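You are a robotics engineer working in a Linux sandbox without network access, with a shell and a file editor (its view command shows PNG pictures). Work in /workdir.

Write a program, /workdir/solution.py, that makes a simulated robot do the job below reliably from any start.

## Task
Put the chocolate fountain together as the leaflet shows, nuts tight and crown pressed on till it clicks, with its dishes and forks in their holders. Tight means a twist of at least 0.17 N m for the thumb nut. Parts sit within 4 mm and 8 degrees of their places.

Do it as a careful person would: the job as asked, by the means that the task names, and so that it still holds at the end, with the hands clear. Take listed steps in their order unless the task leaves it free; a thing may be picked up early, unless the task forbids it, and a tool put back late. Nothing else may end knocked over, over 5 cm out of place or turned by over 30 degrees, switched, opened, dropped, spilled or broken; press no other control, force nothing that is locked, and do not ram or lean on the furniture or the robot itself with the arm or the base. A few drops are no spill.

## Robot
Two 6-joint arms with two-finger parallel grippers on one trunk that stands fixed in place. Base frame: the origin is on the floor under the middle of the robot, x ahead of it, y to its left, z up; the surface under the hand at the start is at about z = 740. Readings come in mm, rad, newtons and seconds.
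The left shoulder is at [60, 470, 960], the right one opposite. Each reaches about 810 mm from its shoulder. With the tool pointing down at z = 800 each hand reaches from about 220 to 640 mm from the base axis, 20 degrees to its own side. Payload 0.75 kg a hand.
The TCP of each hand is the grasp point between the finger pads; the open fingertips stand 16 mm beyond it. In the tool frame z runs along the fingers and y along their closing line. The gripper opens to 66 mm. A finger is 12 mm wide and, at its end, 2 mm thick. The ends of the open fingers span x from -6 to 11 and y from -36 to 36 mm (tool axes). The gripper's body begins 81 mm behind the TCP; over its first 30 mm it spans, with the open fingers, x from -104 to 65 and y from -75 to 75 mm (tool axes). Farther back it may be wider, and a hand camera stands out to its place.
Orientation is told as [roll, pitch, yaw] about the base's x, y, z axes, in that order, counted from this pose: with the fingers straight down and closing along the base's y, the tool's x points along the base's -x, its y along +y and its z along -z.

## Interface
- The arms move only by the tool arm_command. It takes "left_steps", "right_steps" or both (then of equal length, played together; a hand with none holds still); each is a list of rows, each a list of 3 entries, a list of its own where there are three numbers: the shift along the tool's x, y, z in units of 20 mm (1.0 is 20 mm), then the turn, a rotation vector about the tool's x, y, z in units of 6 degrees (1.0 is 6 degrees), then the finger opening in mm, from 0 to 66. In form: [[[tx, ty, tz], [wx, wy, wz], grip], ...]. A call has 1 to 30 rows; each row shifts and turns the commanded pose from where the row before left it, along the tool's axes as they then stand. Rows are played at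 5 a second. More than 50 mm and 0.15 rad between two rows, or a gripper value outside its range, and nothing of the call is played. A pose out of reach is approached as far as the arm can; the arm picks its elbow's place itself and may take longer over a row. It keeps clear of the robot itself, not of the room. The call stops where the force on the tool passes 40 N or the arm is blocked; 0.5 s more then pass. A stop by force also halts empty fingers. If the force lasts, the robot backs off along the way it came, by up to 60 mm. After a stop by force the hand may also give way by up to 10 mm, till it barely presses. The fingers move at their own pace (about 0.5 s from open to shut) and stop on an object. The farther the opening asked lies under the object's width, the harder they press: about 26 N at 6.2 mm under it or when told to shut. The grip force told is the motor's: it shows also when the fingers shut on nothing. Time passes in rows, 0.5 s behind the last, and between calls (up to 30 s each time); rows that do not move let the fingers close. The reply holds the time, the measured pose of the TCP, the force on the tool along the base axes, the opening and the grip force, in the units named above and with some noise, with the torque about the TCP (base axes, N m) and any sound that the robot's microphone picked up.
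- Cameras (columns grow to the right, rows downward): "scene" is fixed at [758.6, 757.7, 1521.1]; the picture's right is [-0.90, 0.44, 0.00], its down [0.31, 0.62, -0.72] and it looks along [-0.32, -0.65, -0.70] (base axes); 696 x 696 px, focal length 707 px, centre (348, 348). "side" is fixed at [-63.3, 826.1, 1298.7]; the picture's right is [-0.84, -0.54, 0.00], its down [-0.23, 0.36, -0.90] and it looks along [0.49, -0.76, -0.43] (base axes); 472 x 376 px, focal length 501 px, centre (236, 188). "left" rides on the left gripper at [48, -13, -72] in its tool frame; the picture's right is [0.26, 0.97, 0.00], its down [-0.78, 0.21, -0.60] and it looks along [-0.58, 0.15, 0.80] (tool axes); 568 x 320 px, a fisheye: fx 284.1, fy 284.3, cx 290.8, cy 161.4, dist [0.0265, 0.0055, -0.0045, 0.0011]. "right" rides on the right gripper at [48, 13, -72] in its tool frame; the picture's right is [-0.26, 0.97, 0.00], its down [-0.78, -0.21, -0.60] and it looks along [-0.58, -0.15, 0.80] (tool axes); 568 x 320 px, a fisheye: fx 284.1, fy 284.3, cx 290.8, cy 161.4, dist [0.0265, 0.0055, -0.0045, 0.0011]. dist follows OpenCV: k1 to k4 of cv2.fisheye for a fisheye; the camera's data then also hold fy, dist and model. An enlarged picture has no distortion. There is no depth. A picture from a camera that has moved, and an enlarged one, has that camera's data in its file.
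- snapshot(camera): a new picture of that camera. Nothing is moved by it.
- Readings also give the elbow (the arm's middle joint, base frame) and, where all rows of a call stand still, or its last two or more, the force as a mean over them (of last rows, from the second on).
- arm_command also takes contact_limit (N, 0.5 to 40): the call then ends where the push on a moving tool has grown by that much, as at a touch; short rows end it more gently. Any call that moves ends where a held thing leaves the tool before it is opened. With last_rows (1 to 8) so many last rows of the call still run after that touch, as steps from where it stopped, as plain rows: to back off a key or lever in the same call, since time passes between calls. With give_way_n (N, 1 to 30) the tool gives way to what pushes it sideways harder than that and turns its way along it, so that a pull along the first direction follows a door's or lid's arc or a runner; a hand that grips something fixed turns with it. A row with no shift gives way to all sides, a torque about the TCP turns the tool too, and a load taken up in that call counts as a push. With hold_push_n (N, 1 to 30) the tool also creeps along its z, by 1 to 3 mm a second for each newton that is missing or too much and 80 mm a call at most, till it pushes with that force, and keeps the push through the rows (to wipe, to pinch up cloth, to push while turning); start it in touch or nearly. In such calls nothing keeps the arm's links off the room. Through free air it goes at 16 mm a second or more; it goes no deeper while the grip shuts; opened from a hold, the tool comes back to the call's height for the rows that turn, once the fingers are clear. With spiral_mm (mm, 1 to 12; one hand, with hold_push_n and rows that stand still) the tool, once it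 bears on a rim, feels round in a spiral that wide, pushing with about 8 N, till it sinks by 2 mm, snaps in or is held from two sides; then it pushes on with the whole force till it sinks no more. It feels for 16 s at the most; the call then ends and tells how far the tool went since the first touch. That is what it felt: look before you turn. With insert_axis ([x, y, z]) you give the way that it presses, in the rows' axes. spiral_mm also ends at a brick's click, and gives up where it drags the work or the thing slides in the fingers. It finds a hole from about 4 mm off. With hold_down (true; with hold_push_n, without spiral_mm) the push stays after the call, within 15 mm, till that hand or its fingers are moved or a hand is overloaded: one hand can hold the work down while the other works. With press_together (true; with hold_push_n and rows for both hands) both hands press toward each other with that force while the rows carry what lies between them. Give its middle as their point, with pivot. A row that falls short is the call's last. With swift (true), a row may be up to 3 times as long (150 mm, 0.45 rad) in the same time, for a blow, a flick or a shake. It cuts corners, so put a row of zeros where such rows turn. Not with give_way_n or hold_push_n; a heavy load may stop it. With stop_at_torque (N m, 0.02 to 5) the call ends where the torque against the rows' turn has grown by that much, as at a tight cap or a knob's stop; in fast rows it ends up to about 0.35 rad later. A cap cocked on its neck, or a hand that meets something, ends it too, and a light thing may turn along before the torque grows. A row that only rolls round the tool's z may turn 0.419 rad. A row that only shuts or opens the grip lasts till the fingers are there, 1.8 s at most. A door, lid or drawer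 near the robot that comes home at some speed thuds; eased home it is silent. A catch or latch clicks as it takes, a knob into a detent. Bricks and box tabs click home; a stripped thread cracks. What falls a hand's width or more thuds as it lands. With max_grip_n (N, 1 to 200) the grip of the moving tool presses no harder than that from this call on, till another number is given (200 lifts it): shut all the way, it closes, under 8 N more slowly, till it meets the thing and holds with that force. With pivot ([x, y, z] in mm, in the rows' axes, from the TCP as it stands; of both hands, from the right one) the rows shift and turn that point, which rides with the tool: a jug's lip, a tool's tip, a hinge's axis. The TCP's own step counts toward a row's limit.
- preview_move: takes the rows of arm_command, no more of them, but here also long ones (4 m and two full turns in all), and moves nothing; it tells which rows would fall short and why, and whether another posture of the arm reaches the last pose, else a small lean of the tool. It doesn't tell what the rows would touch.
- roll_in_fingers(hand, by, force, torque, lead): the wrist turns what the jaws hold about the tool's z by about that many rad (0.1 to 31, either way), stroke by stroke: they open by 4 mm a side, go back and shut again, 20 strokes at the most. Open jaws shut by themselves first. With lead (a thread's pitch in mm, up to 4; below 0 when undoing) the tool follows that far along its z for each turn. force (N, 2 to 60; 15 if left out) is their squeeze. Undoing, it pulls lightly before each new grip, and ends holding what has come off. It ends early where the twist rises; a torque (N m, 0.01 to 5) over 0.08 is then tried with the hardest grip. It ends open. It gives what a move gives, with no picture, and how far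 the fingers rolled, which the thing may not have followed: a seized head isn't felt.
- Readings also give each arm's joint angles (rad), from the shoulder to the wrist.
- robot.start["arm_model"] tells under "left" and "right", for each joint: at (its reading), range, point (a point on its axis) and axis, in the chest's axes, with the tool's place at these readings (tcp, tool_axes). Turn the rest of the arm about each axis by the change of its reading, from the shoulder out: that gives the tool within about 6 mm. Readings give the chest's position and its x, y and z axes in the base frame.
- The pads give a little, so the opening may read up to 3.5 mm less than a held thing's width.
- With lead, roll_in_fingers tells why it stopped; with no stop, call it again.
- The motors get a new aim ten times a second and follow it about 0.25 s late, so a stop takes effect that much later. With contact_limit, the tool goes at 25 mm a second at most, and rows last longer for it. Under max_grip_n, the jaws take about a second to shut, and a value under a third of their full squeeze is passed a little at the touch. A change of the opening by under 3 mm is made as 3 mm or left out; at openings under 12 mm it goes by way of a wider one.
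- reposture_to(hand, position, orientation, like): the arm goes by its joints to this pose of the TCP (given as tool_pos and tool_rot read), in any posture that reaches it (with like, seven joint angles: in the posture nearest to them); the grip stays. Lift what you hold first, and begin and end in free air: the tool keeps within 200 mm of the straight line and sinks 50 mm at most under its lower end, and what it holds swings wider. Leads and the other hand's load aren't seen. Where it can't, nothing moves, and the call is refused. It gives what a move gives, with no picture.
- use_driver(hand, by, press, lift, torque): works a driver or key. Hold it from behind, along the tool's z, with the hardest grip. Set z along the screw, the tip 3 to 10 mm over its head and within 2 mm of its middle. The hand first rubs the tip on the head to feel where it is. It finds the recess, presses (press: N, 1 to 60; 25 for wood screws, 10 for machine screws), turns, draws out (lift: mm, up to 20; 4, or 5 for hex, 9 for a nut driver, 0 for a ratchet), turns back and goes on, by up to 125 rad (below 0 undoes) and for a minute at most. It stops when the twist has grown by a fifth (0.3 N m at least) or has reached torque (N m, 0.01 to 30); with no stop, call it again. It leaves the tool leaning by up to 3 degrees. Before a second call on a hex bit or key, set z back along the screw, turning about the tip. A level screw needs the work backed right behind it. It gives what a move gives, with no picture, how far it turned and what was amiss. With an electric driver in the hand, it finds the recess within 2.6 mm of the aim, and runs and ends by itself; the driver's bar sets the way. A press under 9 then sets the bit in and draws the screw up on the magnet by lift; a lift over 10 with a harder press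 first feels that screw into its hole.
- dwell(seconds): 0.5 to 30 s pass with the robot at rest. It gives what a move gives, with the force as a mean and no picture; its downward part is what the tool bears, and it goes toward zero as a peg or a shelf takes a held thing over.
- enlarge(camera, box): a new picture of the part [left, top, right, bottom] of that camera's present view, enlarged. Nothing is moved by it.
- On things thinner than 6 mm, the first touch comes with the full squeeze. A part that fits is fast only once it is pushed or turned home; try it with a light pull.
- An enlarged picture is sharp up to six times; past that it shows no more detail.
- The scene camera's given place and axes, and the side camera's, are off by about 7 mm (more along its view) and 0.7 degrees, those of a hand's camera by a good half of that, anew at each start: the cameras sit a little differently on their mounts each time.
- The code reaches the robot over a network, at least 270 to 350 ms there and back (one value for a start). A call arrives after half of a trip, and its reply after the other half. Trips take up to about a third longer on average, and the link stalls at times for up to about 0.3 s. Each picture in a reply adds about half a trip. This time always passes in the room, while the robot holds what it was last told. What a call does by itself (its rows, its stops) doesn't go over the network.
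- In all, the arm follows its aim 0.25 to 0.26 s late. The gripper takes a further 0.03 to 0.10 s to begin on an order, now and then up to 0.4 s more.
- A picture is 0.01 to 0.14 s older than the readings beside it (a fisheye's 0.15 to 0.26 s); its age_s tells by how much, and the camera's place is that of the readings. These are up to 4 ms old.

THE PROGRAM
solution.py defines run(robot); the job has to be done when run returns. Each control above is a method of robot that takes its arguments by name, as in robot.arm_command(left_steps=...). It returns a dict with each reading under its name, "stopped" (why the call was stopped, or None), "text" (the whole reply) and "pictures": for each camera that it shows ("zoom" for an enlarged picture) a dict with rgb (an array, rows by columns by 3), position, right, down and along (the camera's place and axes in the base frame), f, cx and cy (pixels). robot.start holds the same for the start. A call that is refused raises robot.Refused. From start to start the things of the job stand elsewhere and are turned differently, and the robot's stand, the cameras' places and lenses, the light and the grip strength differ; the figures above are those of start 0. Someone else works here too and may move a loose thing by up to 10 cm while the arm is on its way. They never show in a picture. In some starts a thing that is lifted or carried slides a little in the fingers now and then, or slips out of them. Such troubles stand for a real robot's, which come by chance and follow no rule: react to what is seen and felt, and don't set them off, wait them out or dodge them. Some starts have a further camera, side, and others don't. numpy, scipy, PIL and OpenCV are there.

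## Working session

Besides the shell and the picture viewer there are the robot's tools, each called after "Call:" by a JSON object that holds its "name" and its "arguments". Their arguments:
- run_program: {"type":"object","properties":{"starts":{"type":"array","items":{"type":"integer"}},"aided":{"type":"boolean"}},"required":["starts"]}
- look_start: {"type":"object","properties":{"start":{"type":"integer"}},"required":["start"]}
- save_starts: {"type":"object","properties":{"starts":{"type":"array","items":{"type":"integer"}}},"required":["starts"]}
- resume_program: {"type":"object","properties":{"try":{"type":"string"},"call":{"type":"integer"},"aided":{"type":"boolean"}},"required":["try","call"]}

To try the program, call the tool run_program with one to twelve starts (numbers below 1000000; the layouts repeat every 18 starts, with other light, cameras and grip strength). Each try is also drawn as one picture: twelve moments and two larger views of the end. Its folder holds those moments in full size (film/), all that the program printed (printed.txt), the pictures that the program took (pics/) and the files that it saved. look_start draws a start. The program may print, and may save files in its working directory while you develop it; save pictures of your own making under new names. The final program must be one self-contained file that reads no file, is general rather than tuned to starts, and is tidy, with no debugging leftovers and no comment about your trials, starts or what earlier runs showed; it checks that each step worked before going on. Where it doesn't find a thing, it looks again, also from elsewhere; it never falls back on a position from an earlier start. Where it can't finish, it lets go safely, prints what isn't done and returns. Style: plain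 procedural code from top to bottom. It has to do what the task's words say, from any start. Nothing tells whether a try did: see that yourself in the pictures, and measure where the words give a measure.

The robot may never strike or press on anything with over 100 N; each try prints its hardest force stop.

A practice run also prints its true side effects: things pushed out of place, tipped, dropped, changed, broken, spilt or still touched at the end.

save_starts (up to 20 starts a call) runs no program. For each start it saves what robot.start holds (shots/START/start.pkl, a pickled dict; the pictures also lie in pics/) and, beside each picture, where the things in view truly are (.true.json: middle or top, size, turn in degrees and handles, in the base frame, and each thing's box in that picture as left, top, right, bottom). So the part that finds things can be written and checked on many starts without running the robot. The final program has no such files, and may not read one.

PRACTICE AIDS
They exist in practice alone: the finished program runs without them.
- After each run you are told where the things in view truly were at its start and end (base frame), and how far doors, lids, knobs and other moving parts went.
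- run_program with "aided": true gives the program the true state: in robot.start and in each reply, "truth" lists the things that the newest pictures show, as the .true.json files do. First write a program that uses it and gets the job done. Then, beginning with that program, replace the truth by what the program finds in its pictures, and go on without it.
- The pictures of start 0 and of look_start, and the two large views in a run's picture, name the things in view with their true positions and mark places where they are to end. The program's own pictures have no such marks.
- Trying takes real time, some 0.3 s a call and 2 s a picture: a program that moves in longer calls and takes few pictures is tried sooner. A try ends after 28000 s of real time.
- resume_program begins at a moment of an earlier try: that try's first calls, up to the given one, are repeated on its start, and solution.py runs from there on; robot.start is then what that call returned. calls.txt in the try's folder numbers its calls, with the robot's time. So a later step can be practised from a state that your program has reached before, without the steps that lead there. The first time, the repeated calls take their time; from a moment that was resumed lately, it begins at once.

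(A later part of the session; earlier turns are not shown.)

```bash
cd /workdir && cat src/10_math* src/20_shapes* src/30_vision*
```

```text
import itertools

import numpy as np
import cv2
from scipy.spatial import ConvexHull
from scipy.spatial.transform import Rotation


# ---------------------------------------------------------------- frames

EX, EY, EZ = np.eye(3)
DOWN = np.diag([-1.0, 1.0, -1.0])
RAD = np.pi / 180
norm = np.linalg.norm


def unit(v):
    return v / np.maximum(norm(v, axis=-1, keepdims=True), 1e-12)


def turn(w):
    return cv2.Rodrigues(np.array(w, float))[0]


def turn_of(R):
    return Rotation.from_matrix(R).as_rotvec()


def frame(p=(0, 0, 0), R=None):
    M = np.eye(4)
    M[:3, 3] = p
    if R is not None:
        M[:3, :3] = R
    return M


def inverse(M):
    return frame(-M[:3, :3].T @ M[:3, 3], M[:3, :3].T)


def carry(M, P):
    return np.asarray(P, float) @ M[:3, :3].T + M[:3, 3]


def shifted(M, d):
    return frame(M[:3, 3] + d, M[:3, :3])


def turned(M, w, about=None):
    """M turned by the rotation vector w about a point, its own origin by default."""
    c = M[:3, 3] if about is None else np.asarray(about, float)
    R = turn(w)
    return frame(c + R @ (M[:3, 3] - c), R @ M[:3, :3])


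def upright(p, yaw=0.0):
    return frame(p, turn(EZ * yaw))


def yaw_of(M):
    return np.arctan2(M[1, 0], M[0, 0])


def lean_of(M):
    return np.arccos(np.clip(M[2, 2], -1, 1))


def wrap(a, period=2 * np.pi):
    return (a + period / 2) % period - period / 2


def swing(a, b):
    """The smallest rotation vector that takes direction a to direction b."""
    c = np.cross(a, b)
    return unit(c) * np.arctan2(norm(c), np.dot(a, b))


def blend(A, B, t):
    w = turn_of(B[:3, :3] @ A[:3, :3].T)
    return frame(A[:3, 3] + t * (B[:3, 3] - A[:3, 3]), turn(t * w) @ A[:3, :3])


def tool_axes(heading, tilt):
    """Fingers tilted up from straight down toward a heading, closing along a level line."""
    return turn(EZ * heading) @ turn(-EY * tilt) @ DOWN


# ---------------------------------------------------------------- shapes (mm, z up from the foot)

def make_shape(middle, size, rings=(), sides=(), lines=(), cones=(), hulls=(), bulk=()):
    """A shape within size of its middle: edges to look for (rings, outlines of cones, lines), surfaces that hide things
    (cones, convex hulls) and the room it takes up (blocks)."""
    return {"middle": np.array(middle, float), "size": size, "rings": np.array(rings, float).reshape(-1, 4),
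            "sides": np.array(sides, float).reshape(-1, 6), "lines": np.array(lines, float).reshape(-1, 2, 3),
            "cones": np.array(cones, float).reshape(-1, 6), "hulls": list(hulls), "bulk": np.array(bulk, float).reshape(-1, 9)}


def block(r, z0, z1, x=0, y=0, half=(0, 0), hollow=-1e4):
    """An upright block: all within r of a rectangle, but for a hollow round its middle. The last number is its yaw."""
    return (x, y, *half, r, hollow, z0, z1, 0)


def lathe(profile, x=0, y=0):
    return [(x, y, *a, *b) for a, b in zip(profile, profile[1:])]


def rings_at(points, x=0, y=0):
    return [(x, y, r, z) for r, z in points]


def outline(corners, z):
    return [((*corners[i - 1], z), (*corners[i], z)) for i in range(len(corners))]


def hull(points):
    return np.unique(np.round(ConvexHull(np.array(points, float)).equations, 6), axis=0)


def prism(corners, z0, z1):
    return hull([(*p, z) for p in corners for z in (z0, z1)])


def oblong(x0, x1, y0, y1):
    return [(x0, y0), (x1, y0), (x1, y1), (x0, y1)]


def turned_part(profile, rings, sides, bulk):
    r, h = np.max(profile, axis=0)
    return make_shape((0, 0, h / 2), np.hypot(r, h / 2), rings_at([profile[i] for i in rings]),
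                      [lathe(profile)[i] for i in sides], cones=lathe(profile), bulk=bulk)


STUDS = [(0, 56), (0, -56)]
RINGS = [(0, 152), (0, -152)]
SOCKETS = [(64, 124), (-64, 124), (64, -124), (-64, -124)]
RACK = np.array([145, 0, 0])
RACK_HOLES = [(0, 0), (0, 60), (0, 120), (0, 180)]
AUGER_HOLE = (0, -60)
TRAY_TOP, SOCKET_TOP, MOTOR_TOP, STUD_TOP, FLANGE_TOP, TOWER_TOP = 12, 52, 70, 92, 78, 243
MAT_THICKNESS, MAT_EDGE = 12, -214
TWOFOLD = ("bowl", "tower")
SLENDER = {"auger": 3 * RAD, "fork": 8 * RAD}


def base_shape():
    tray = [(sx * 58.2 + 29.3 * np.cos(a), sy * 160.5 + 29.3 * np.sin(a))
            for k, (sx, sy) in enumerate(((1, 1), (-1, 1), (-1, -1), (1, -1)))
            for a in (k + np.linspace(0, 1, 5)) * np.pi / 2]
    rings, sides = rings_at([(79.9, TRAY_TOP), (74.35, 68.45), (8.9, 74.9)]), []
    cones = lathe([(79.9, TRAY_TOP), (79.9, 52), (74.35, 68.45), (72, MOTOR_TOP), (8.9, MOTOR_TOP), (8.9, 74.9), (0, 74.9)])
    for x, y in STUDS:
        sides += lathe([(2.95, MOTOR_TOP + 2), (2.95, STUD_TOP - 2)], x, y)
        cones += lathe([(2.9, MOTOR_TOP), (2.9, STUD_TOP)], x, y)
    for x, y in RINGS:
        wall = [(26.6, TRAY_TOP), (27.7, 19.8), (28.9, 19.2), (29.4, TRAY_TOP)]
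        rings += rings_at(wall, x, y)
        cones += lathe(wall, x, y)
    for x, y in SOCKETS:
        post = [(10.75, TRAY_TOP), (10.75, SOCKET_TOP), (6, SOCKET_TOP), (0, SOCKET_TOP)]
        rings += rings_at(post[:3], x, y)
        sides += lathe(post, x, y)[:1]
        cones += lathe(post, x, y)
    bulk = [block(30, 0, TRAY_TOP, half=(58, 160)), block(80, 0, MOTOR_TOP)] + [block(11, 0, SOCKET_TOP, *p) for p in SOCKETS]
    bulk += [block(29.5, 0, 20, *p) for p in RINGS] + [block(3, 0, STUD_TOP, *p) for p in STUDS]
    return make_shape((0, 0, 30), 205, rings, sides, outline(tray, 11.3), cones, [prism(np.array(tray) * 0.995, 0, 11)], bulk)


def rack_shape():
    bar, stand = oblong(-14.05, 14.05, -25.1, 205.1), oblong(-20.05, 20.05, -80.05, -39.95)
    return make_shape((0, 60, 35), 155, [(x, y, 4.85, 35) for x, y in RACK_HOLES] + [(*AUGER_HOLE, 10.5, 40)],
                      lines=outline(bar, 35) + outline(stand, 40), hulls=[prism(bar, 0, 35), prism(stand, 0, 40)],
                      bulk=[block(0, 0, 35, 0, 90, (14, 115)), block(0, 0, 40, *AUGER_HOLE, (20, 20))])


def bowl_shape():
    shape = turned_part([(0, 3), (9.55, 3), (80, 3), (92.35, 22), (92.35, 36), (95, 36), (95, 22), (83, 0)], [1, 2, 4, 5], [],
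                        [block(95, 0, 36, hollow=91), block(92, 0, 14, hollow=82), block(83, 0, 3)])
    shape["rings"] = np.vstack([shape["rings"], [(x, y, 3.55, 3) for x, y in STUDS]])
    return shape


def tower_shape():
    shape = turned_part([(22, 5), (22, 64.9), (19, 64.9), (19, 100.9), (16, 100.9), (16, 136.9), (13.45, 136.9),
                         (13.45, 170), (11, 170)], [1, 3, 5, 7, 8], [0, 2, 4, 6],
                        [block(22, 0, 5, half=(0, 48)), block(22, 0, 65), block(19, 0, 101), block(16, 0, 137), block(13.5, 0, 170)])
    flange = [(-12, 70), (12, 70), (26, 20), (26, -20), (12, -70), (-12, -70), (-26, -20), (-26, 20)]
    shape["rings"] = np.vstack([shape["rings"], [(x, y, 3.5, 5) for x, y in STUDS]])
    return dict(shape, size=112, lines=np.array(outline(flange, 5), float), hulls=[prism(flange, 0, 5)])


def auger_shape():
    shape = turned_part([(4.5, 0), (4.5, 158), (6.45, 159.5), (6.45, 185.3), (6.2, 185.9), (0, 185.9)], [2, 4], [0, 2],
                        [block(9, 0, 157), block(6.5, 0, 186)])
    a = -np.arange(126) * np.pi / 6
    flights = [np.column_stack([9.05 * np.sin(a), -9.05 * np.cos(a), top + a / (2 * np.pi) * 14.6]) for top in (157.1, 155.8)]
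    return dict(shape, lines=np.array([pair for flight in flights for pair in zip(flight, flight[1:])]))


def tier_shape(skirt, bore):
    return turned_part([(skirt - 0.1, 0), (skirt - 4.05, 9), ((skirt + bore) / 2, 17), (bore + 3.05, 22), (bore + 3.05, 34),
                        (bore, 34)], [0, 3, 4, 5] + [1] * (skirt > 60), [3],
                       [block(skirt, 0, 9), block((skirt + bore) / 2, 0, 17), block(bore + 3, 0, 34)])


def slab(z, x0, x1, y0, y1):
    return [(x, y, z) for x, y in oblong(x0, x1, y0, y1)]


def finger_pieces(opening):
    """Corners of the convex pieces of both fingers, in the tool's frame."""
    root = slab(-36, -22.5, 17.7, 5.5, 26)
    pieces = (slab(TIP[2], -1.2, 8, 0, 2) + root, root + slab(-47, -27, 26, 5.5, 30) + slab(-57, -27, 26, 5.5, 31) + slab(-81, -20, 17, 5.5, 31))
    return [(np.array(p) + EY * opening / 2) * [1, side, 1] for side in (-1, 1) for p in pieces]


def body_pieces(hand):
    """Corners of the gripper's rail, counterweight, camera and neck."""
    y = -13 if hand == "left" else 13
    return [np.array(p, float) for p in (
        slab(-81, -24, 22, -75, 75) + slab(-111, -24, 22, -75, 75) + slab(-111, -36, 36, -20, 20),
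        [(x, side * 24, z) for x, z in ((-103, -95), (-62, -113), (-117, -123), (-74, -143)) for side in (-1, 1)],
        slab(-70, 44, 54, y - 8, y + 8) + slab(-82, 40, 66, y - 13, y + 13) + slab(-94, 48, 62, y - 10, y + 10),
        slab(-111, -45, 22, -27, 27) + slab(-215, -45, 22, -27, 27))]


def fingers_shape(opening):
    outlines = [((-1.16, -0.1, 15.7), (-20.1, 5.1, -30)), ((8.04, -0.1, 15.7), (-1.16, -0.1, 15.7)), ((8.04, 2, 15.7), (16.46, 23.06, -30))]
    return make_shape(TIP, 130, lines=[(np.array(line) + EY * opening / 2) * [1, side, 1] for side in (-1, 1) for line in outlines])


TIP = np.array([3.4, 0, 15.7])
SHAPES = {
    "room": make_shape((0, 0, 0), 0, bulk=[block(0, -100, 0, -20, 0, (194, 489)), block(0, -100, -MAT_THICKNESS, 150, 0, (405, 1500)),
                                           block(0, -20, 330, 330, -320, (112, 220)), block(0, -100, 900, 0, -795, (900, 150))]),
    "base": base_shape(),
    "rack": rack_shape(),
    "bowl": bowl_shape(),
    "tower": tower_shape(),
    "nut": turned_part([(3.25, 0), (12.2, 0), (12.2, 14), (3.25, 14)], [0, 1, 2, 3], [1], [block(12.3, 0, 14)]),
    "auger": auger_shape(),
    "large tier": tier_shape(64, 19.5),
    "medium tier": tier_shape(52, 16.5),
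    "small tier": tier_shape(40, 14),
    "crown": turned_part([(17.5, 0), (17.5, 35), (21.45, 40), (21.45, 46), (0, 46)], [0, 2, 3], [0, 2], [block(21.5, 0, 46)]),
    "dish": turned_part([(25.4, 1.35), (25.5, 36), (22.85, 36), (0, 36)], [0, 1, 2], [0], [block(25.5, 0, 36)]),
    "fork": turned_part([(1.75, 24), (1.75, 99.6), (3.8, 99.6), (5.95, 104), (5.95, 156.7), (5, 157.8), (0, 157.8)], [2, 5], [0, 2, 3],
                        [block(2.5, 0, 100), block(6, 100, 158)]),
}


# ---------------------------------------------------------------- pictures

def make_view(picture):
    """A picture with its camera's pose and lens, and a smoothed copy for finding edges."""
    axes = np.array([picture["right"], picture["down"], picture["along"]], float).T
    u, _, vt = np.linalg.svd(axes)
    rgb = np.ascontiguousarray(picture["rgb"], np.uint8)
    soft = cv2.GaussianBlur(rgb.astype(np.float32), (0, 0), 0.9)
    return {"rgb": rgb, "soft": 16 * np.sqrt(soft + 12), "pose": frame(picture["position"], u @ vt),
            "f": np.array([picture["f"], picture.get("fy", picture["f"])]),
            "c": np.array([picture["cx"], picture["cy"]]) - 0.5,
            "dist": picture.get("dist") if picture.get("model") == "fisheye" else None, "screens": [], "doubt": 0.12}


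def project(view, P):
    Q = (np.asarray(P, float) - view["pose"][:3, 3]) @ view["pose"][:3, :3]
    if view["dist"] is None:
        return Q[..., :2] / np.maximum(Q[..., 2:], 1.0) * view["f"] + view["c"]
    r = np.maximum(norm(Q[..., :2], axis=-1, keepdims=True), 1e-9)
    a = np.arctan2(r, Q[..., 2:])
    bent = a * np.polyval(np.append(view["dist"][::-1], 1), a * a)
    return Q[..., :2] / r * bent * view["f"] + view["c"]


def sight(view, uv):
    """Directions of the lines of sight through pixels."""
    d = (np.asarray(uv, float) - view["c"]) / view["f"]
    if view["dist"] is not None:
        bent = np.maximum(norm(d, axis=-1, keepdims=True), 1e-9)
        a = bent
        for _ in range(5):
            a = bent / np.polyval(np.append(view["dist"][::-1], 1), a * a)
        d = np.concatenate([d / bent * np.sin(a), np.cos(a)], -1)
    else:
        d = unit(np.concatenate([d, np.ones_like(d[..., :1])], -1))
    return d @ view["pose"][:3, :3].T


def at_height(view, uv, z):
    d, eye = sight(view, uv), view["pose"][:3, 3]
    return eye + d * (z - eye[2]) / np.minimum(d[..., 2:], -1e-3)


def in_picture(view, uv, margin=3):
    h, w = view["rgb"].shape[:2]
    return (uv[..., 0] > margin) & (uv[..., 0] < w - 1 - margin) & (uv[..., 1] > margin) & (uv[..., 1] < h - 1 - margin)


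def pixels(image, uv):
    flat = np.asarray(uv, np.float32).reshape(len(uv), -1, 2)
    got = cv2.remap(image, flat[..., 0], flat[..., 1], cv2.INTER_LINEAR, borderMode=cv2.BORDER_REPLICATE)
    return got.reshape(uv.shape[:-1] + image.shape[2:])


def px_per_mm(view, p):
    return view["f"][0] / norm(np.asarray(p) - view["pose"][:3, 3])


# ---------------------------------------------------------------- what hides what

def hidden_by(shape, P, eye, skin=0.8):
    """Which points a shape hides from an eye, all in the shape's own frame."""
    reach = norm(eye - P, axis=1)
    D = (eye - P) / reach[:, None]
    hidden = np.zeros(len(P), bool)
    cones = shape["cones"]
    if len(cones):
        x, y, r0, z0, r1, z1 = (c[None] for c in cones.T)
        px, py, pz = P[:, :1] - x, P[:, 1:2] - y, P[:, 2:]
        dx, dy, dz = D[:, :1], D[:, 1:2], D[:, 2:]
        flat = np.abs(z1 - z0) < 1e-6
        t = (z0 - pz) / np.where(np.abs(dz) < 1e-9, 1e-9, dz)
        r = np.hypot(px + t * dx, py + t * dy)
        hit = flat & (t > skin) & (t < reach[:, None]) & (r > np.minimum(r0, r1) - 1e-6) & (r < np.maximum(r0, r1))
        k = (r1 - r0) / np.where(flat, 1, z1 - z0)
        here = r0 + k * (pz - z0) - 0.05
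        a = dx * dx + dy * dy - (k * dz) ** 2
        a = np.where(np.abs(a) < 1e-9, 1e-9, a)
        b = px * dx + py * dy - here * k * dz
        square = b * b - a * (px * px + py * py - here * here)
        root = np.sqrt(np.maximum(square, 0))
        for t in ((-b - root) / a, (-b + root) / a):
            z = pz + t * dz
            hit |= ~flat & (square > 0) & (t > skin) & (t < reach[:, None]) & ((z - z0) * (z - z1) < 0)
        hidden |= hit.any(1)
    for planes in shape["hulls"]:
        out, rate = P @ planes[:, :3].T + planes[:, 3] + 0.05, D @ planes[:, :3].T
        t = -out / np.where(np.abs(rate) < 1e-9, 1e-9, rate)
        enter = np.where(rate < 0, t, -1e9).max(1)
        leave = np.where(rate >= 0, t, 1e9).min(1)
        hidden |= (enter < leave) & (leave > skin) & (enter < reach)
    return hidden


def hidden_in(view, P, screens):
    hidden = np.zeros(len(P), bool)
    eye = view["pose"][:3, 3]
    rays = unit(P - eye)
    for shape, pose in screens:
        near = ~hidden & (norm(np.cross(rays, carry(pose, shape["middle"]) - eye), axis=1) < shape["size"])
        if near.any():
            back = inverse(pose)
            hidden[near] = hidden_by(shape, carry(back, P[near]), carry(back, eye))
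    return hidden


def edge_points(shape, eye, step):
    """Points along a shape's edges and outlines as seen from an eye, their directions and their edge's number."""
    P, D, which = [], [], []

    def add(points, directions):
        which.append(np.full(len(points), len(P)))
        P.append(points)
        D.append(np.broadcast_to(directions, points.shape))

    def add_line(a, b):
        n = int(np.clip(norm(b - a) / step, 1, 30))
        add(a + (np.arange(n)[:, None] + 0.5) / n * (b - a), unit(b - a))

    for x, y, r, z in shape["rings"]:
        a = np.linspace(0, 2 * np.pi, int(np.clip(2 * np.pi * r / step, 12, 90)), endpoint=False)
        c, s = np.cos(a), np.sin(a)
        add(np.stack([x + r * c, y + r * s, z + 0 * c], 1), np.stack([-s, c, 0 * c], 1))
    for x, y, r0, z0, r1, z1 in shape["sides"]:
        cos = (r0 + (r1 - r0) / (z1 - z0) * (eye[2] - z0)) / max(np.hypot(eye[0] - x, eye[1] - y), 1e-6)
        for sign in (-1, 1) if abs(cos) < 0.9 else ():
            a = np.arctan2(eye[1] - y, eye[0] - x) + sign * np.arccos(cos)
            out = np.array([np.cos(a), np.sin(a), 0])
            add_line(np.array([x, y, z0]) + r0 * out, np.array([x, y, z1]) + r1 * out)
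    for a, b in shape["lines"]:
        add_line(a, b)
    return np.concatenate(P), np.concatenate(D), np.concatenate(which)


def seen_edges(view, shape, pose, screens=(), spacing=7):
    """The edge points of a shape at a pose that a view should show: own-frame points, pixels and pixel normals."""
    eye = carry(inverse(pose), view["pose"][:3, 3])
    P, D, which = edge_points(shape, eye, spacing / px_per_mm(view, carry(pose, shape["middle"])))
    W = carry(pose, P)
    uv = project(view, W)
    keep = in_picture(view, uv) & ((W - view["pose"][:3, 3]) @ view["pose"][:3, 2] > 10)
    keep[keep] = ~hidden_by(shape, P[keep], eye)
    keep[keep] = ~hidden_in(view, W[keep], list(screens) + view["screens"])
    cells = np.round(uv[keep] / (0.7 * spacing)) @ [1e3, 1e6] + which[keep]
    keep[keep] = np.isin(np.arange(len(cells)), np.unique(cells, return_index=True)[1])
    along = unit(project(view, W[keep] + 0.2 * D[keep] @ pose[:3, :3].T) - uv[keep])
    return P[keep], uv[keep], along[:, ::-1] * [1, -1], which[keep]


# ---------------------------------------------------------------- fitting a shape to edges

def edge_strength(view, uv, normal, reach, width=2):
    """Strength of the colour change across each point's normal, at whole pixels from -reach to reach."""
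    across = np.arange(-reach - 1, reach + 2)[None, :, None, None] * normal[:, None, None]
    along = np.linspace(-width, width, 3)[None, None, :, None] * (normal[:, ::-1] * [1, -1])[:, None, None]
    colours = pixels(view["soft"], uv[:, None, None] + across + along).mean(2)
    return norm(colours[:, 2:] - colours[:, :-2], axis=2) / 2


def nearest_edges(view, uv, normal, reach):
    """For each point the offset of the likeliest edge along its normal, and how distinct that edge is (0 to 1)."""
    g = edge_strength(view, uv, normal, reach + 1)
    left, mid, right = g[:, :-2], g[:, 1:-1], g[:, 2:]
    offsets = np.arange(-reach, reach + 1)
    distinct = mid ** 2 / (mid ** 2 + 2.5 ** 2) * (mid >= left) * (mid > right)
    best = (distinct * mid ** 0.5 * np.exp(-1.5 * (offsets / reach) ** 2)).argmax(1)
    i = np.arange(len(uv))
    curve = np.minimum(left[i, best] - 2 * mid[i, best] + right[i, best], -1e-6)
    return offsets[best] + np.clip(0.5 * (left[i, best] - right[i, best]) / curve, -0.5, 0.5), distinct[i, best]


def nudged(pose, x, about):
    """The pose after a shift x[:3] and a turn x[3:] about a point."""
    return shifted(turned(pose, x[3:], about), x[:3])


def pixel_rates(view, W, about):
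    """How the pixels of points move with a shift and a turn about a point: n x 2 x 6."""
    uv = project(view, W)
    J = np.stack([(project(view, W + 0.05 * e) - uv) / 0.05 for e in np.eye(3)], 2)
    return np.concatenate([J, np.cross((W - about)[:, None], J)], 2)


def edge_maps(view, tolerance):
    """For eight directions, where the picture has an edge across that direction within some pixels."""
    level = int(np.clip(np.log2(max(tolerance, 1) / 1.5), 0, 2))
    if ("maps", level) not in view:
        image = view["soft"]
        for _ in range(max(level - 1, 0)):
            image = cv2.pyrDown(image)
        gx, gy = cv2.Sobel(image, -1, 1, 0) / 8, cv2.Sobel(image, -1, 0, 1) / 8
        g = [norm(gx * np.float32(np.cos(a)) + gy * np.float32(np.sin(a)), axis=2) for a in np.arange(8) * np.pi / 8]
        maps = []
        for k in range(8):
            own = np.maximum(g[k] - 1.5 * g[k - 4], 0) ** 2
            own = cv2.GaussianBlur(own / (own + 2.5 ** 2), (0, 0), 1.0)
            maps.append(cv2.GaussianBlur(cv2.dilate(own, np.ones((3, 3))), (0, 0), 1.0 + 0.8 * (level > 0)))
        view["maps", level] = np.stack(maps)
    return view["maps", level], 2 ** max(level - 1, 0)


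def vote(view, shape, pose, moves, about, grain, screens=(), most=260):
    """How well the shape's edges meet the picture's after each of many small moves; grain (mm) is their spacing."""
    P, uv, normal, _ = seen_edges(view, shape, pose, screens)
    if len(P) < 8:
        return np.zeros(len(moves))
    some = slice(None, None, int(np.ceil(len(P) / most)))
    P, uv, normal = P[some], uv[some], normal[some]
    maps, shrink = edge_maps(view, grain * px_per_mm(view, carry(pose, shape["middle"])))
    J = pixel_rates(view, carry(pose, P), about).astype(np.float32)
    direction = np.round(np.arctan2(normal[:, 1], normal[:, 0]) * 8 / np.pi).astype(int) % 8
    col, row = (np.clip(((uv[:, k:k + 1] + J[:, k] @ moves.T.astype(np.float32)) / shrink + 0.5).astype(np.int32),
                        0, maps.shape[2 - k] - 1) for k in (0, 1))
    return maps[direction[:, None], row, col].sum(0) / (len(P) + 15)


def move_grid(*axes):
    """All sums of multiples of some moves; each axis is (move as six numbers, extent, step)."""
    ticks = [np.arange(-int(np.ceil(extent / step)), int(np.ceil(extent / step)) + 1) * step for _, extent, step in axes]
    return np.stack(np.meshgrid(*ticks, indexing="ij"), -1).reshape(-1, len(axes)) @ np.array([a[0] for a in axes])


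def as_shift(d):
    return np.append(d, np.zeros(3))


def as_turn(w):
    return np.append(np.zeros(3), w)


def best_moves(moves, scores, count, apart, lever):
    """The best-scoring moves that differ from each other; lever (mm) weighs turns against shifts."""
    scores, weights, found = scores.copy(), np.repeat([1.0, lever], 3), []
    while len(found) < count and scores.max() > 0:
        found.append(moves[scores.argmax()])
        scores[norm((moves - found[-1]) * weights, axis=1) < apart] = 0
    return found


def fit(parts, pose, views, spread, about=None, reaches=(3, 2, 1.2, 0.8, 0.6), screens=(), prior=None):
    """Fit a rigid group of shapes, given as (shape, pose within the group), to the edges in some views.

    spread is how far the pose may be from the prior (three shifts and three turns about a point, or their covariance).
    Gives the pose, the share
    of edge points that were found, their number, and the remaining uncertainty as a covariance."""
    prior = pose if prior is None else prior
    anchor = parts[0][0]["middle"] if about is None else carry(inverse(pose), about)
    stiffness = np.linalg.inv(spread) if np.ndim(spread) == 2 else np.diag(1 / np.array(spread, float) ** 2)
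    found, count, H = 0.0, 0, stiffness
    for reach in reaches:
        about = carry(pose, anchor)
        rows = []
        for view in views:
            own = []
            for k, (shape, within) in enumerate(parts):
                others = [(s, pose @ M) for i, (s, M) in enumerate(parts) if i != k]
                P, uv, normal, _ = seen_edges(view, shape, pose @ within, others + list(screens))
                if len(P):
                    W = carry(pose @ within, P)
                    scale = view["f"][0] / norm(W - view["pose"][:3, 3], axis=1)
                    span = max(2, int(round(reach * np.median(scale))))
                    offset, distinct = nearest_edges(view, uv, normal, span)
                    J = np.einsum("ni,nij->nj", normal, pixel_rates(view, W, about))
                    own.append(np.column_stack([J, offset, distinct, 0 * offset + max(0.6, span / 3), np.hypot(0.4, view["doubt"] * scale)]))
            if own:
                own = np.vstack(own)
                own[:, 9] *= np.sqrt(1 + len(own) / 10)
                rows.append(own)
        if not rows:
            return {"pose": pose, "found": 0.0, "count": 0, "cov": np.linalg.inv(stiffness)}
        rows = np.vstack(rows)
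        J, (offset, distinct, slack, noise) = rows[:, :6], rows[:, 6:].T
        home = np.append(carry(prior, anchor) - about, turn_of(prior[:3, :3] @ pose[:3, :3].T))
        x = np.zeros(6)
        for wide in (2.0, 1.0, 1.0):
            weight = distinct / (1 + ((offset - J @ x) / (wide * slack)) ** 2) ** 2 / noise ** 2
            H = J.T @ (J * weight[:, None]) + stiffness
            x = np.linalg.solve(H, J.T @ (weight * offset) + stiffness @ home)
        pose = nudged(pose, x, about)
        found, count = np.mean(distinct / (1 + ((offset - J @ x) / (1.5 * slack)) ** 4)), len(rows)
    return {"pose": pose, "found": found, "count": count, "cov": np.linalg.inv(H)}
```

```bash
cd /workdir && cat src/40_arms* src/45_room* src/50_moves*
```

```text
# ---------------------------------------------------------------- the arms' geometry

HANDS = ("left", "right")
OTHER = {"left": "right", "right": "left"}
SIDE = {"left": 1, "right": -1}
SHOULDER = {hand: np.array([60.0, 470 * SIDE[hand], 960]) for hand in HANDS}
UPPER_ARM, FOREARM, HAND_LENGTH, KINK = 305.9, 300.1, 199.45, 0.196
JOINT_RANGE = np.array([[-1.6, -1.7, 0.55, -2.85, 0.28, -2.85], [1.6, 1.15, 2.85, 2.85, 2.05, 2.85]])
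WEIGHT_BORNE = np.array([[8, 8, 0, 0, 0, 0], [7, 7, 7, 0, 0, 0], [10] * 6])
ERROR_SPREAD = np.array([12, 12, 5, 0.005, 0.005, 0.02] + [0.005, 0.006, 0.006, 0.035, 0.035, 0.035]
                        + [0.0007, 0.001, 0.008, 0.008] + [0.4, 0.4, 0.4, 0.008, 0.008, 0.008])

arms = {}


def links(hand, q):
    """Points on the six joints' axes, those axes, and the tool's pose."""
    waist = turn(EZ * q[0])
    fore = waist @ turn(EY * (q[1] + q[2]))
    rolled = fore @ turn(EZ * q[3])
    R = rolled @ turn(EY * q[4]) @ turn(EZ * q[5])
    elbow = SHOULDER[hand] + waist @ turn(EY * (q[1] + KINK))[:, 2] * UPPER_ARM
    wrist = elbow + fore[:, 2] * FOREARM
    return (np.array([SHOULDER[hand], SHOULDER[hand], elbow, wrist, wrist, wrist]),
            np.array([EZ, waist[:, 1], waist[:, 1], fore[:, 2], rolled[:, 1], R[:, 2]]), frame(wrist + R[:, 2] * HAND_LENGTH, R))


def joint_rates(hand, q, about):
    """Shift of a point on the hand and the hand's turn per radian of each joint: 6 x 6."""
    points, axes, _ = links(hand, q)
    return np.vstack([np.cross(axes, about - points).T, axes.T])


def wrist_angles(q, R):
    W = (turn(EZ * q[0]) @ turn(EY * (q[1] + q[2]))).T @ R
    return np.array([np.arctan2(W[1, 2], W[0, 2]), np.arccos(np.clip(W[2, 2], -1, 1)), np.arctan2(W[2, 1], -W[2, 0])])


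def motor_angles(hand, M):
    """The joint angles for a tool pose as the motors read it; out of reach the arm is stretched toward it."""
    w = M[:3, 3] - M[:3, 2] * HAND_LENGTH - SHOULDER[hand]
    d, slope = norm(w), np.arctan2(np.hypot(w[0], w[1]), w[2])
    upper = slope - np.arccos(np.clip((UPPER_ARM ** 2 + d * d - FOREARM ** 2) / (2 * UPPER_ARM * d), -1, 1))
    fore = slope + np.arccos(np.clip((FOREARM ** 2 + d * d - UPPER_ARM ** 2) / (2 * FOREARM * d), -1, 1))
    q = np.array([np.arctan2(w[1], w[0]), upper - KINK, fore - upper + KINK])
    return np.append(q, wrist_angles(q, M[:3, :3]))


def within_range(q):
    return np.min(np.minimum(q - JOINT_RANGE[0], JOINT_RANGE[1] - q))


def gravity_torques(hand, q):
    """Roughly what the weights of the upper arm, the forearm and the hand put on each joint, in N m."""
    points, axes, M = links(hand, q)
    d = np.array([(points[1] + points[2]) / 2, (points[2] + points[3]) / 2, carry(M, (-12, 0, -115))])[:, None] - points
    return (WEIGHT_BORNE * (axes[:, 1] * d[..., 0] - axes[:, 0] * d[..., 1])).sum(0) / 1000


def joint_errors(hand, q):
    """How the joints' offsets and their sag under weight add to what the motors read: 6 x 10."""
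    return np.hstack([np.eye(6), np.diag(gravity_torques(hand, q))[:, 1:5]])


def stand_of(hand):
    arm = arms[hand]
    return nudged(arm["stand"], arm["errors"][:6], np.zeros(3))


def true_angles(hand, q):
    return q + joint_errors(hand, q) @ arms[hand]["errors"][6:16]


def true_pose(hand, q):
    """Where the tool truly is, in the fountain's frame, when the motors read q."""
    return stand_of(hand) @ links(hand, true_angles(hand, q))[2]


def angles_for(hand, M):
    """What the motors must read for the tool to be at a pose in the fountain's frame."""
    true = motor_angles(hand, inverse(stand_of(hand)) @ M)
    q = 2 * true - true_angles(hand, true)
    return q + true - true_angles(hand, q)


def tool_pose(hand):
    return true_pose(hand, arms[hand]["q"])


def mount_of(hand):
    arm = arms[hand]
    return nudged(arm["mount"], arm["errors"][16:], TIP)


def learn_errors(hand, q, camera, about, cov):
    """Take into the arm's errors that its camera was found at a pose, within cov of a shift and a turn about a point."""
    arm = arms[hand]
    stand, tool = stand_of(hand), true_pose(hand, q)
    expected = tool @ mount_of(hand)
    move = camera @ inverse(expected)
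    miss = np.append(carry(move, about) - about, turn_of(move[:3, :3]))

    def rigid(R, centre):
        return np.block([[R, np.cross(R.T, about - centre).T], [np.zeros((3, 3)), R]])

    joints = np.kron(np.eye(2), stand[:3, :3]) @ joint_rates(hand, true_angles(hand, q), carry(inverse(stand), about))
    H = np.hstack([rigid(np.eye(3), np.zeros(3)), joints @ joint_errors(hand, q), rigid(tool[:3, :3], carry(tool, TIP))])
    play = joints * [0.0005, 0.001, 0.001, 0.003, 0.003, 0.003]
    S = H @ arm["cov"] @ H.T + cov + play @ play.T
    gain = arm["cov"] @ H.T @ np.linalg.inv(S)
    arm["errors"] = arm["errors"] + gain @ miss
    arm["cov"] = arm["cov"] - gain @ S @ gain.T


# ---------------------------------------------------------------- room to move in

things, last_seen = [], {}
room = {"name": "room", "pose": np.eye(4)}
ROBOT_BODY = np.array([block(0, 0, 850, -40, 0, (216, 900))] + [block(135, 0, 870, *SHOULDER[hand][:2]) for hand in HANDS])


def surface_points(pieces, step=9):
    points = []
    for corners in pieces:
        for a, b, c in corners[ConvexHull(corners).simplices]:
            n = int(max(norm(b - a), norm(c - a), norm(c - b)) / step * 2) + 1
            points += [a + (b - a) * i / n + (c - a) * j / n for i in range(n + 1) for j in range(n + 1 - i)]
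    points = np.vstack(list(pieces) + [points])
    return np.vstack(list(pieces) + [points[np.unique(np.round(points / step), axis=0, return_index=True)[1]]])


FINGER_POINTS = surface_points(finger_pieces(1e-3), 6)
BODY_POINTS = {hand: surface_points(body_pieces(hand), 13) for hand in HANDS}


def hand_points(hand, opening):
    return np.vstack([FINGER_POINTS + np.sign(FINGER_POINTS[:, 1:2]) * EY * opening / 2, BODY_POINTS[hand]])


def thing_points(thing):
    """Points on the outside of a thing, in its own frame."""
    a = np.arange(20)[:, None] * np.pi / 10
    around = np.hstack([np.cos(a), np.sin(a)])
    return np.vstack([np.column_stack([around * r + np.sign(around) * (hx, hy) + (x, y), z + 0 * a])
                      for x, y, hx, hy, r, _, z0, z1, _ in SHAPES[thing["name"]]["bulk"]
                      for z in np.linspace(z0, z1, int((z1 - z0) / 25) + 2)])


def is_tipped(thing):
    return lean_of(thing["pose"]) > (12 if thing["name"] in SLENDER else 4) * RAD


def bulk_of(thing, pose=None):
    """The blocks that a thing fills; for a tipped thing one box round it."""
    pose = thing["pose"] if pose is None else pose
    if is_tipped(dict(thing, pose=pose)):
        along = upright((0, 0, 0), np.arctan2(pose[1, 2], pose[0, 2]))
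        P = carry(inverse(along) @ pose, thing_points(thing))
        low, high = P.min(0), P.max(0)
        return np.array([(*block(0, low[2], high[2], *carry(along, (low + high) / 2)[:2], (high - low)[:2] / 2)[:8], yaw_of(along))])
    bulk = SHAPES[thing["name"]]["bulk"].copy()
    middles = carry(pose, np.column_stack([bulk[:, :2], bulk[:, 7]]))
    bulk[:, :2], bulk[:, 8] = middles[:, :2], yaw_of(pose)
    bulk[:, 6:8] += middles[:, 2:] - bulk[:, 7:8]
    return bulk


def arm_line(hand, q):
    """Points along the upper arm and the forearm."""
    points = carry(stand_of(hand), links(hand, q)[0][1:4])
    return np.vstack([np.linspace(points[0], points[1], 6)[2:], np.linspace(points[1], points[2], 9)[1:]])


def obstacles(hand, skip=(), other_arm=True):
    """The blocks that a hand has to keep clear of."""
    platform = (*block(0, -100, 85, *carry(stand_of(hand), -40 * EX)[:2], (200, 900))[:8], yaw_of(stand_of(hand)))
    blocks = [[platform]] + [bulk_of(t) for t in [room] + things if not any(t is s for s in list(skip) + [arms[hand]["holds"]])]
    if other_arm:
        other = OTHER[hand]
        balls = [(p, 55) for p in arm_line(other, arms[other]["q"])]
        balls += [(carry(tool_pose(other), p), r) for p, r in (((0, 0, -25), 55), ((0, -40, -96), 55), ((0, 40, -96), 55),
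                                                               ((-85, 0, -118), 50), ((50, 0, -82), 30), ((-10, 0, -160), 55))]
        blocks.append([block(r, p[2] - r, p[2] + r, *p[:2]) for p, r in balls])
    return np.vstack(blocks)


def distances(P, blocks):
    """From each point to each block; below zero inside."""
    x, y, hx, hy, r, hollow, z0, z1, yaw = blocks.T
    dx, dy, z = P[:, :1] - x, P[:, 1:2] - y, P[:, 2:]
    u, v = np.abs(dx * np.cos(yaw) + dy * np.sin(yaw)) - hx, np.abs(dy * np.cos(yaw) - dx * np.sin(yaw)) - hy
    d = np.hypot(np.maximum(u, 0), np.maximum(v, 0)) + np.minimum(np.maximum(u, v), 0)
    side, up = np.maximum(d - r, hollow - d), np.maximum(z - z1, z0 - z)
    return np.hypot(np.maximum(side, 0), np.maximum(up, 0)) + np.minimum(np.maximum(side, up), 0)


def gap(P, blocks, most=60):
    """The least distance between some points and some blocks, up to most."""
    middle = (P.min(0) + P.max(0)) / 2
    near = distances(middle[None], blocks)[0] < norm(P - middle, axis=1).max() + most
    return min(most, distances(P, blocks[near]).min()) if near.any() else most


def clearance(hand, q, points, blocks):
    """How far the arm, with some points that ride on its tool, is from the blocks and from where the robot guards its body."""
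    return min(gap(carry(true_pose(hand, q), points), blocks), gap(arm_line(hand, q), blocks, 100) - 40,
               gap(carry(links(hand, q)[2], points), ROBOT_BODY) - 3)


def leg(hand, a, b, level):
    """Joint angles from a to b: straight through the joints, or so that a held thing only turns about the vertical."""
    count = int(np.max(np.abs(b - a) * [20, 20, 15, 8, 9, 8])) + 1
    path = np.linspace(a, b, count + 1)
    if not level:
        return path[1:]
    A, B = links(hand, a)[2], links(hand, b)[2]
    heading = yaw_of(B @ inverse(A))
    for angle in (heading, heading - np.sign(heading) * 2 * np.pi):
        count = max(count, int(abs(angle) * 9) + 1)
        path, tipped = np.linspace(a, b, count + 1), turned(B, -EZ * angle)
        for q, t in zip(path, np.linspace(0, 1, count + 1)):
            q[3:] = wrist_angles(q, turn(EZ * angle * t) @ blend(A, tipped, t)[:3, :3])
        if path[:, 4].min() > 0.2 and np.abs(path[:, 3:]).max() < 2.95 and np.abs(np.diff(path, axis=0)).max() < 0.5:
            return path[1:]
    return None


def drawn_back(hand, q, up, back):
    """The same attitude with the wrist raised and drawn toward the shoulder."""
    M = links(hand, q)[2]
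    wrist = M[:3, 3] - M[:3, 2] * HAND_LENGTH - SHOULDER[hand]
    height = min(wrist[2] + up, 400)
    out = np.clip(norm(wrist[:2]) - back, 200, np.sqrt(580 ** 2 - height ** 2))
    return motor_angles(hand, shifted(M, np.append(unit(wrist[:2]) * out, height) - wrist))


def route(hand, start, goal, points, blocks, load):
    """A path of joint angles that keeps clear of the blocks, or None. A load, given by its middle, stays low and over the table."""
    ends = [(true_pose(hand, q)[:3, 3], clearance(hand, q, points, blocks) - 3) for q in (start, goal)]
    known = {}

    def free(q):
        p = true_pose(hand, q)[:3, 3]
        return clearance(hand, q, points, blocks) > min([28] + [space + 0.15 * norm(p - end) for end, space in ends])

    def clear_leg(a, b):
        key = a.tobytes() + b.tobytes()
        if key not in known:
            path = leg(hand, a, b, load is not None)
            known[key] = path if path is not None and all(free(q) for q in path[::-1]) else None
        return known[key]

    def ways_out(q):
        detours = [drawn_back(hand, q, up, back) for up in (0, 40, 80, 150, 260) for back in (0, 60, 120, 200) if up or back]
        return [q] + [d for d in detours if within_range(d) > -0.05]

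    def risk(q):
        x, y, z = carry(true_pose(hand, q), load)
        return z / 150 + (max(MAT_EDGE + 45 - x, 0) + max(abs(y) - 440, 0)) / 20

    def cost(stops):
        length = sum(norm((b - a) * [2, 2, 1.5, 0.5, 0.7, 0.4]) for a, b in zip(stops, stops[1:]))
        return length + (0 if load is None else risk(stops[1]) + risk(stops[2]))

    for stops in sorted(([start, a, b, goal] for a, b in itertools.product(ways_out(start), ways_out(goal))), key=cost):
        legs = [(a, b) for a, b in zip(stops, stops[1:]) if a is not b]
        if all(clear_leg(*pair) is not None for pair in legs[:1] + legs[:0:-1]):
            return np.vstack([clear_leg(*pair) for pair in legs])
    return None


# ---------------------------------------------------------------- moving

class Trouble(Exception):
    """A step did not work out."""


link = {"heard": ""}
PARKED = {hand: np.array([waist, -0.45, 1.85, 0, 1.5, 0]) for hand, waist in (("left", 0.25), ("right", -0.05))}


def read(reply):
    for hand, arm in arms.items():
        roll, pitch, yaw = reply[hand + "_tool_rot"]
        arm["q"] = motor_angles(hand, frame(reply[hand + "_tool_pos"], turn(EZ * yaw) @ turn(EY * pitch) @ turn(EX * roll) @ DOWN))
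        arm["width"] = reply[hand + "_width"]
        if arm["holds"] is not None:
            arm["holds"]["pose"] = tool_pose(hand) @ arm["holds"]["in hand"]
    link["reply"] = reply
    link["heard"] += str(reply.get("heard", ""))
    return reply


def reposture(hand, q):
    """Go by the joints to an aim that is then known exactly."""
    M = links(hand, q)[2]
    angles = Rotation.from_matrix(M[:3, :3] @ DOWN).as_euler("xyz")
    read(link["robot"].reposture_to(hand=hand, position=M[:3, 3].tolist(), orientation=angles.tolist()))
    arms[hand]["aim"] = q


def forget(thing):
    """Strike a thing off, to be looked for anew, first where it was last."""
    things[:] = [t for t in things if t is not thing]
    last_seen[thing["name"]] = carry(thing["pose"], SHAPES[thing["name"]]["middle"])


def lose(hand):
    forget(arms[hand]["holds"])
    arms[hand]["holds"] = None


def send(hand, aims, grip=None):
    """Play a row for each aim, given as motor angles; rows that are too long are split."""
    arm = arms[hand]
    grip = float(arm["grip"] if grip is None else np.clip(grip, 0, 66))
    rows, here = [], links(hand, arm["aim"])[2]
    for q in aims:
        goal, start = links(hand, q)[2], here
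        step = inverse(start) @ goal
        count = int(max(norm(step[:3, 3]) / 49, norm(turn_of(step[:3, :3])) / 0.147)) + 1
        for k in range(count):
            there = blend(start, goal, (k + 1) / count)
            step, here = inverse(here) @ there, there
            rows.append([(step[:3, 3] / 20).tolist(), (turn_of(step[:3, :3]) / (6 * RAD)).tolist(), grip])
    arm["aim"], arm["grip"] = np.array(aims[-1]), grip
    for k in range(0, len(rows), 30):
        reply = read(link["robot"].arm_command(**{hand + "_steps": rows[k:k + 30]}))
        if reply["stopped"] or "out of reach" in reply["text"]:
            arm["aim"] = arm["q"] + lag(hand, arm["q"], 0)
            if "left the tool" in reply["text"] and arm["holds"] is not None:
                lose(hand)
            raise Trouble("the %s arm was %s" % (hand, reply["stopped"] or "out of reach"))


def lag(hand, q, way):
    """How far the aim must lead each joint against sag and friction when it turns one way (1), the other (-1) or rests."""
    arm = arms[hand]
    load = np.ones(6)
    load[1] = 0.1 + 0.9 * gravity_torques(hand, q)[1] / 8
    return (arm["sag"] + way * arm["rub"]) * load


def follow(hand, path, grip=None, free=True, rest=True):
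    """Make the joints pass through a path and rest at its end. A free move also teaches their sag and friction."""
    arm = arms[hand]
    ways = np.clip(np.diff(np.vstack([arm["q"], path]), axis=0) / [0.0006, 0.0012, 0.0015, 0.002, 0.002, 0.002], -1, 1)
    aims = [q + lag(hand, q, way) for q, way in zip(path, ways)]
    send(hand, aims + [aims[-1], path[-1] + lag(hand, path[-1], 0)] * rest, grip)
    miss = np.clip(path[-1] - arm["q"], -0.012, 0.012)
    if free:
        moving = np.abs(ways[-1]) > 0.99
        arm["sag"] += miss * np.where(moving, 0.4, [0.4, 0, 0.3, 0.4, 0.4, 0.4])
        arm["rub"][1:3] = np.maximum(arm["rub"] + 0.4 * miss * ways[-1] * moving, 0.003)[1:3]


def miss_of(hand, M, point):
    """How far a point that rides on the tool is from where it would be with the tool at M, and by what angle."""
    here = tool_pose(hand)
    return carry(here, point) - carry(M, point), norm(turn_of(here[:3, :3] @ M[:3, :3].T))


def settle(hand, M, slack=0.7, point=TIP, tries=5):
    """Correct the arm's trailing until the tool is at a pose."""
    q = angles_for(hand, M)
    for _ in range(tries):
        off, angle = miss_of(hand, M, point)
        if norm(off * [1, 1, 0.6]) < slack and angle < slack * 0.6 * RAD:
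            break
        follow(hand, [q])


def straight(hand, M, step=12.0, start=None):
    """The joint angles along a straight line of the tool, slowing at its end."""
    start = tool_pose(hand) if start is None else start
    count = int(max(norm(M[:3, 3] - start[:3, 3]), 200 * norm(turn_of(M[:3, :3] @ start[:3, :3].T))) / step) + 1
    return [angles_for(hand, blend(start, M, t)) for t in list((np.arange(count) + 0.7) / count) + [1]]


def glide(hand, M, step=12.0, grip=None, free=True):
    follow(hand, straight(hand, M, step), grip, free)


def riding_points(hand, opening=None):
    arm = arms[hand]
    points = hand_points(hand, arm["width"] if opening is None else opening)
    return points if arm["holds"] is None else np.vstack([points, carry(arm["holds"]["in hand"], thing_points(arm["holds"]))])


def travel(hand, q, grip=None):
    """Go to some joint angles on a free route, with a held thing kept level and the other arm out of the way."""
    arm = arms[hand]
    if q is not PARKED[hand]:
        park(OTHER[hand])
    points, blocks = riding_points(hand, max(arm["width"], grip or 0)), obstacles(hand)
    load = None if arm["holds"] is None else carry(arm["holds"]["in hand"], SHAPES[arm["holds"]["name"]]["middle"])
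    path = route(hand, arm["q"], q, points, blocks, load) if clearance(hand, q, points, blocks) > 0 else None
    if path is None:
        raise Trouble("there is no free way for the %s arm" % hand)
    path = np.vstack([arm["q"], path])
    eased = [0.7 * path[0] + 0.3 * path[1]] + list(path[1:-1]) + [0.3 * path[-2] + 0.7 * path[-1], 0.07 * path[-2] + 0.93 * path[-1], q]
    follow(hand, eased, grip)
    if norm(miss_of(hand, true_pose(hand, q), TIP)[0]) > 20:
        raise Trouble("the %s arm did not get to its goal" % hand)


def park(hand):
    if norm(arms[hand]["q"] - PARKED[hand]) > 0.2:
        travel(hand, PARKED[hand])
        reposture(hand, arms[hand]["aim"])


def grip_at(hand, opening):
    """Move only the fingers; gives the width at which they come to rest."""
    send(hand, [arms[hand]["aim"]], opening)
    return arms[hand]["width"]
```

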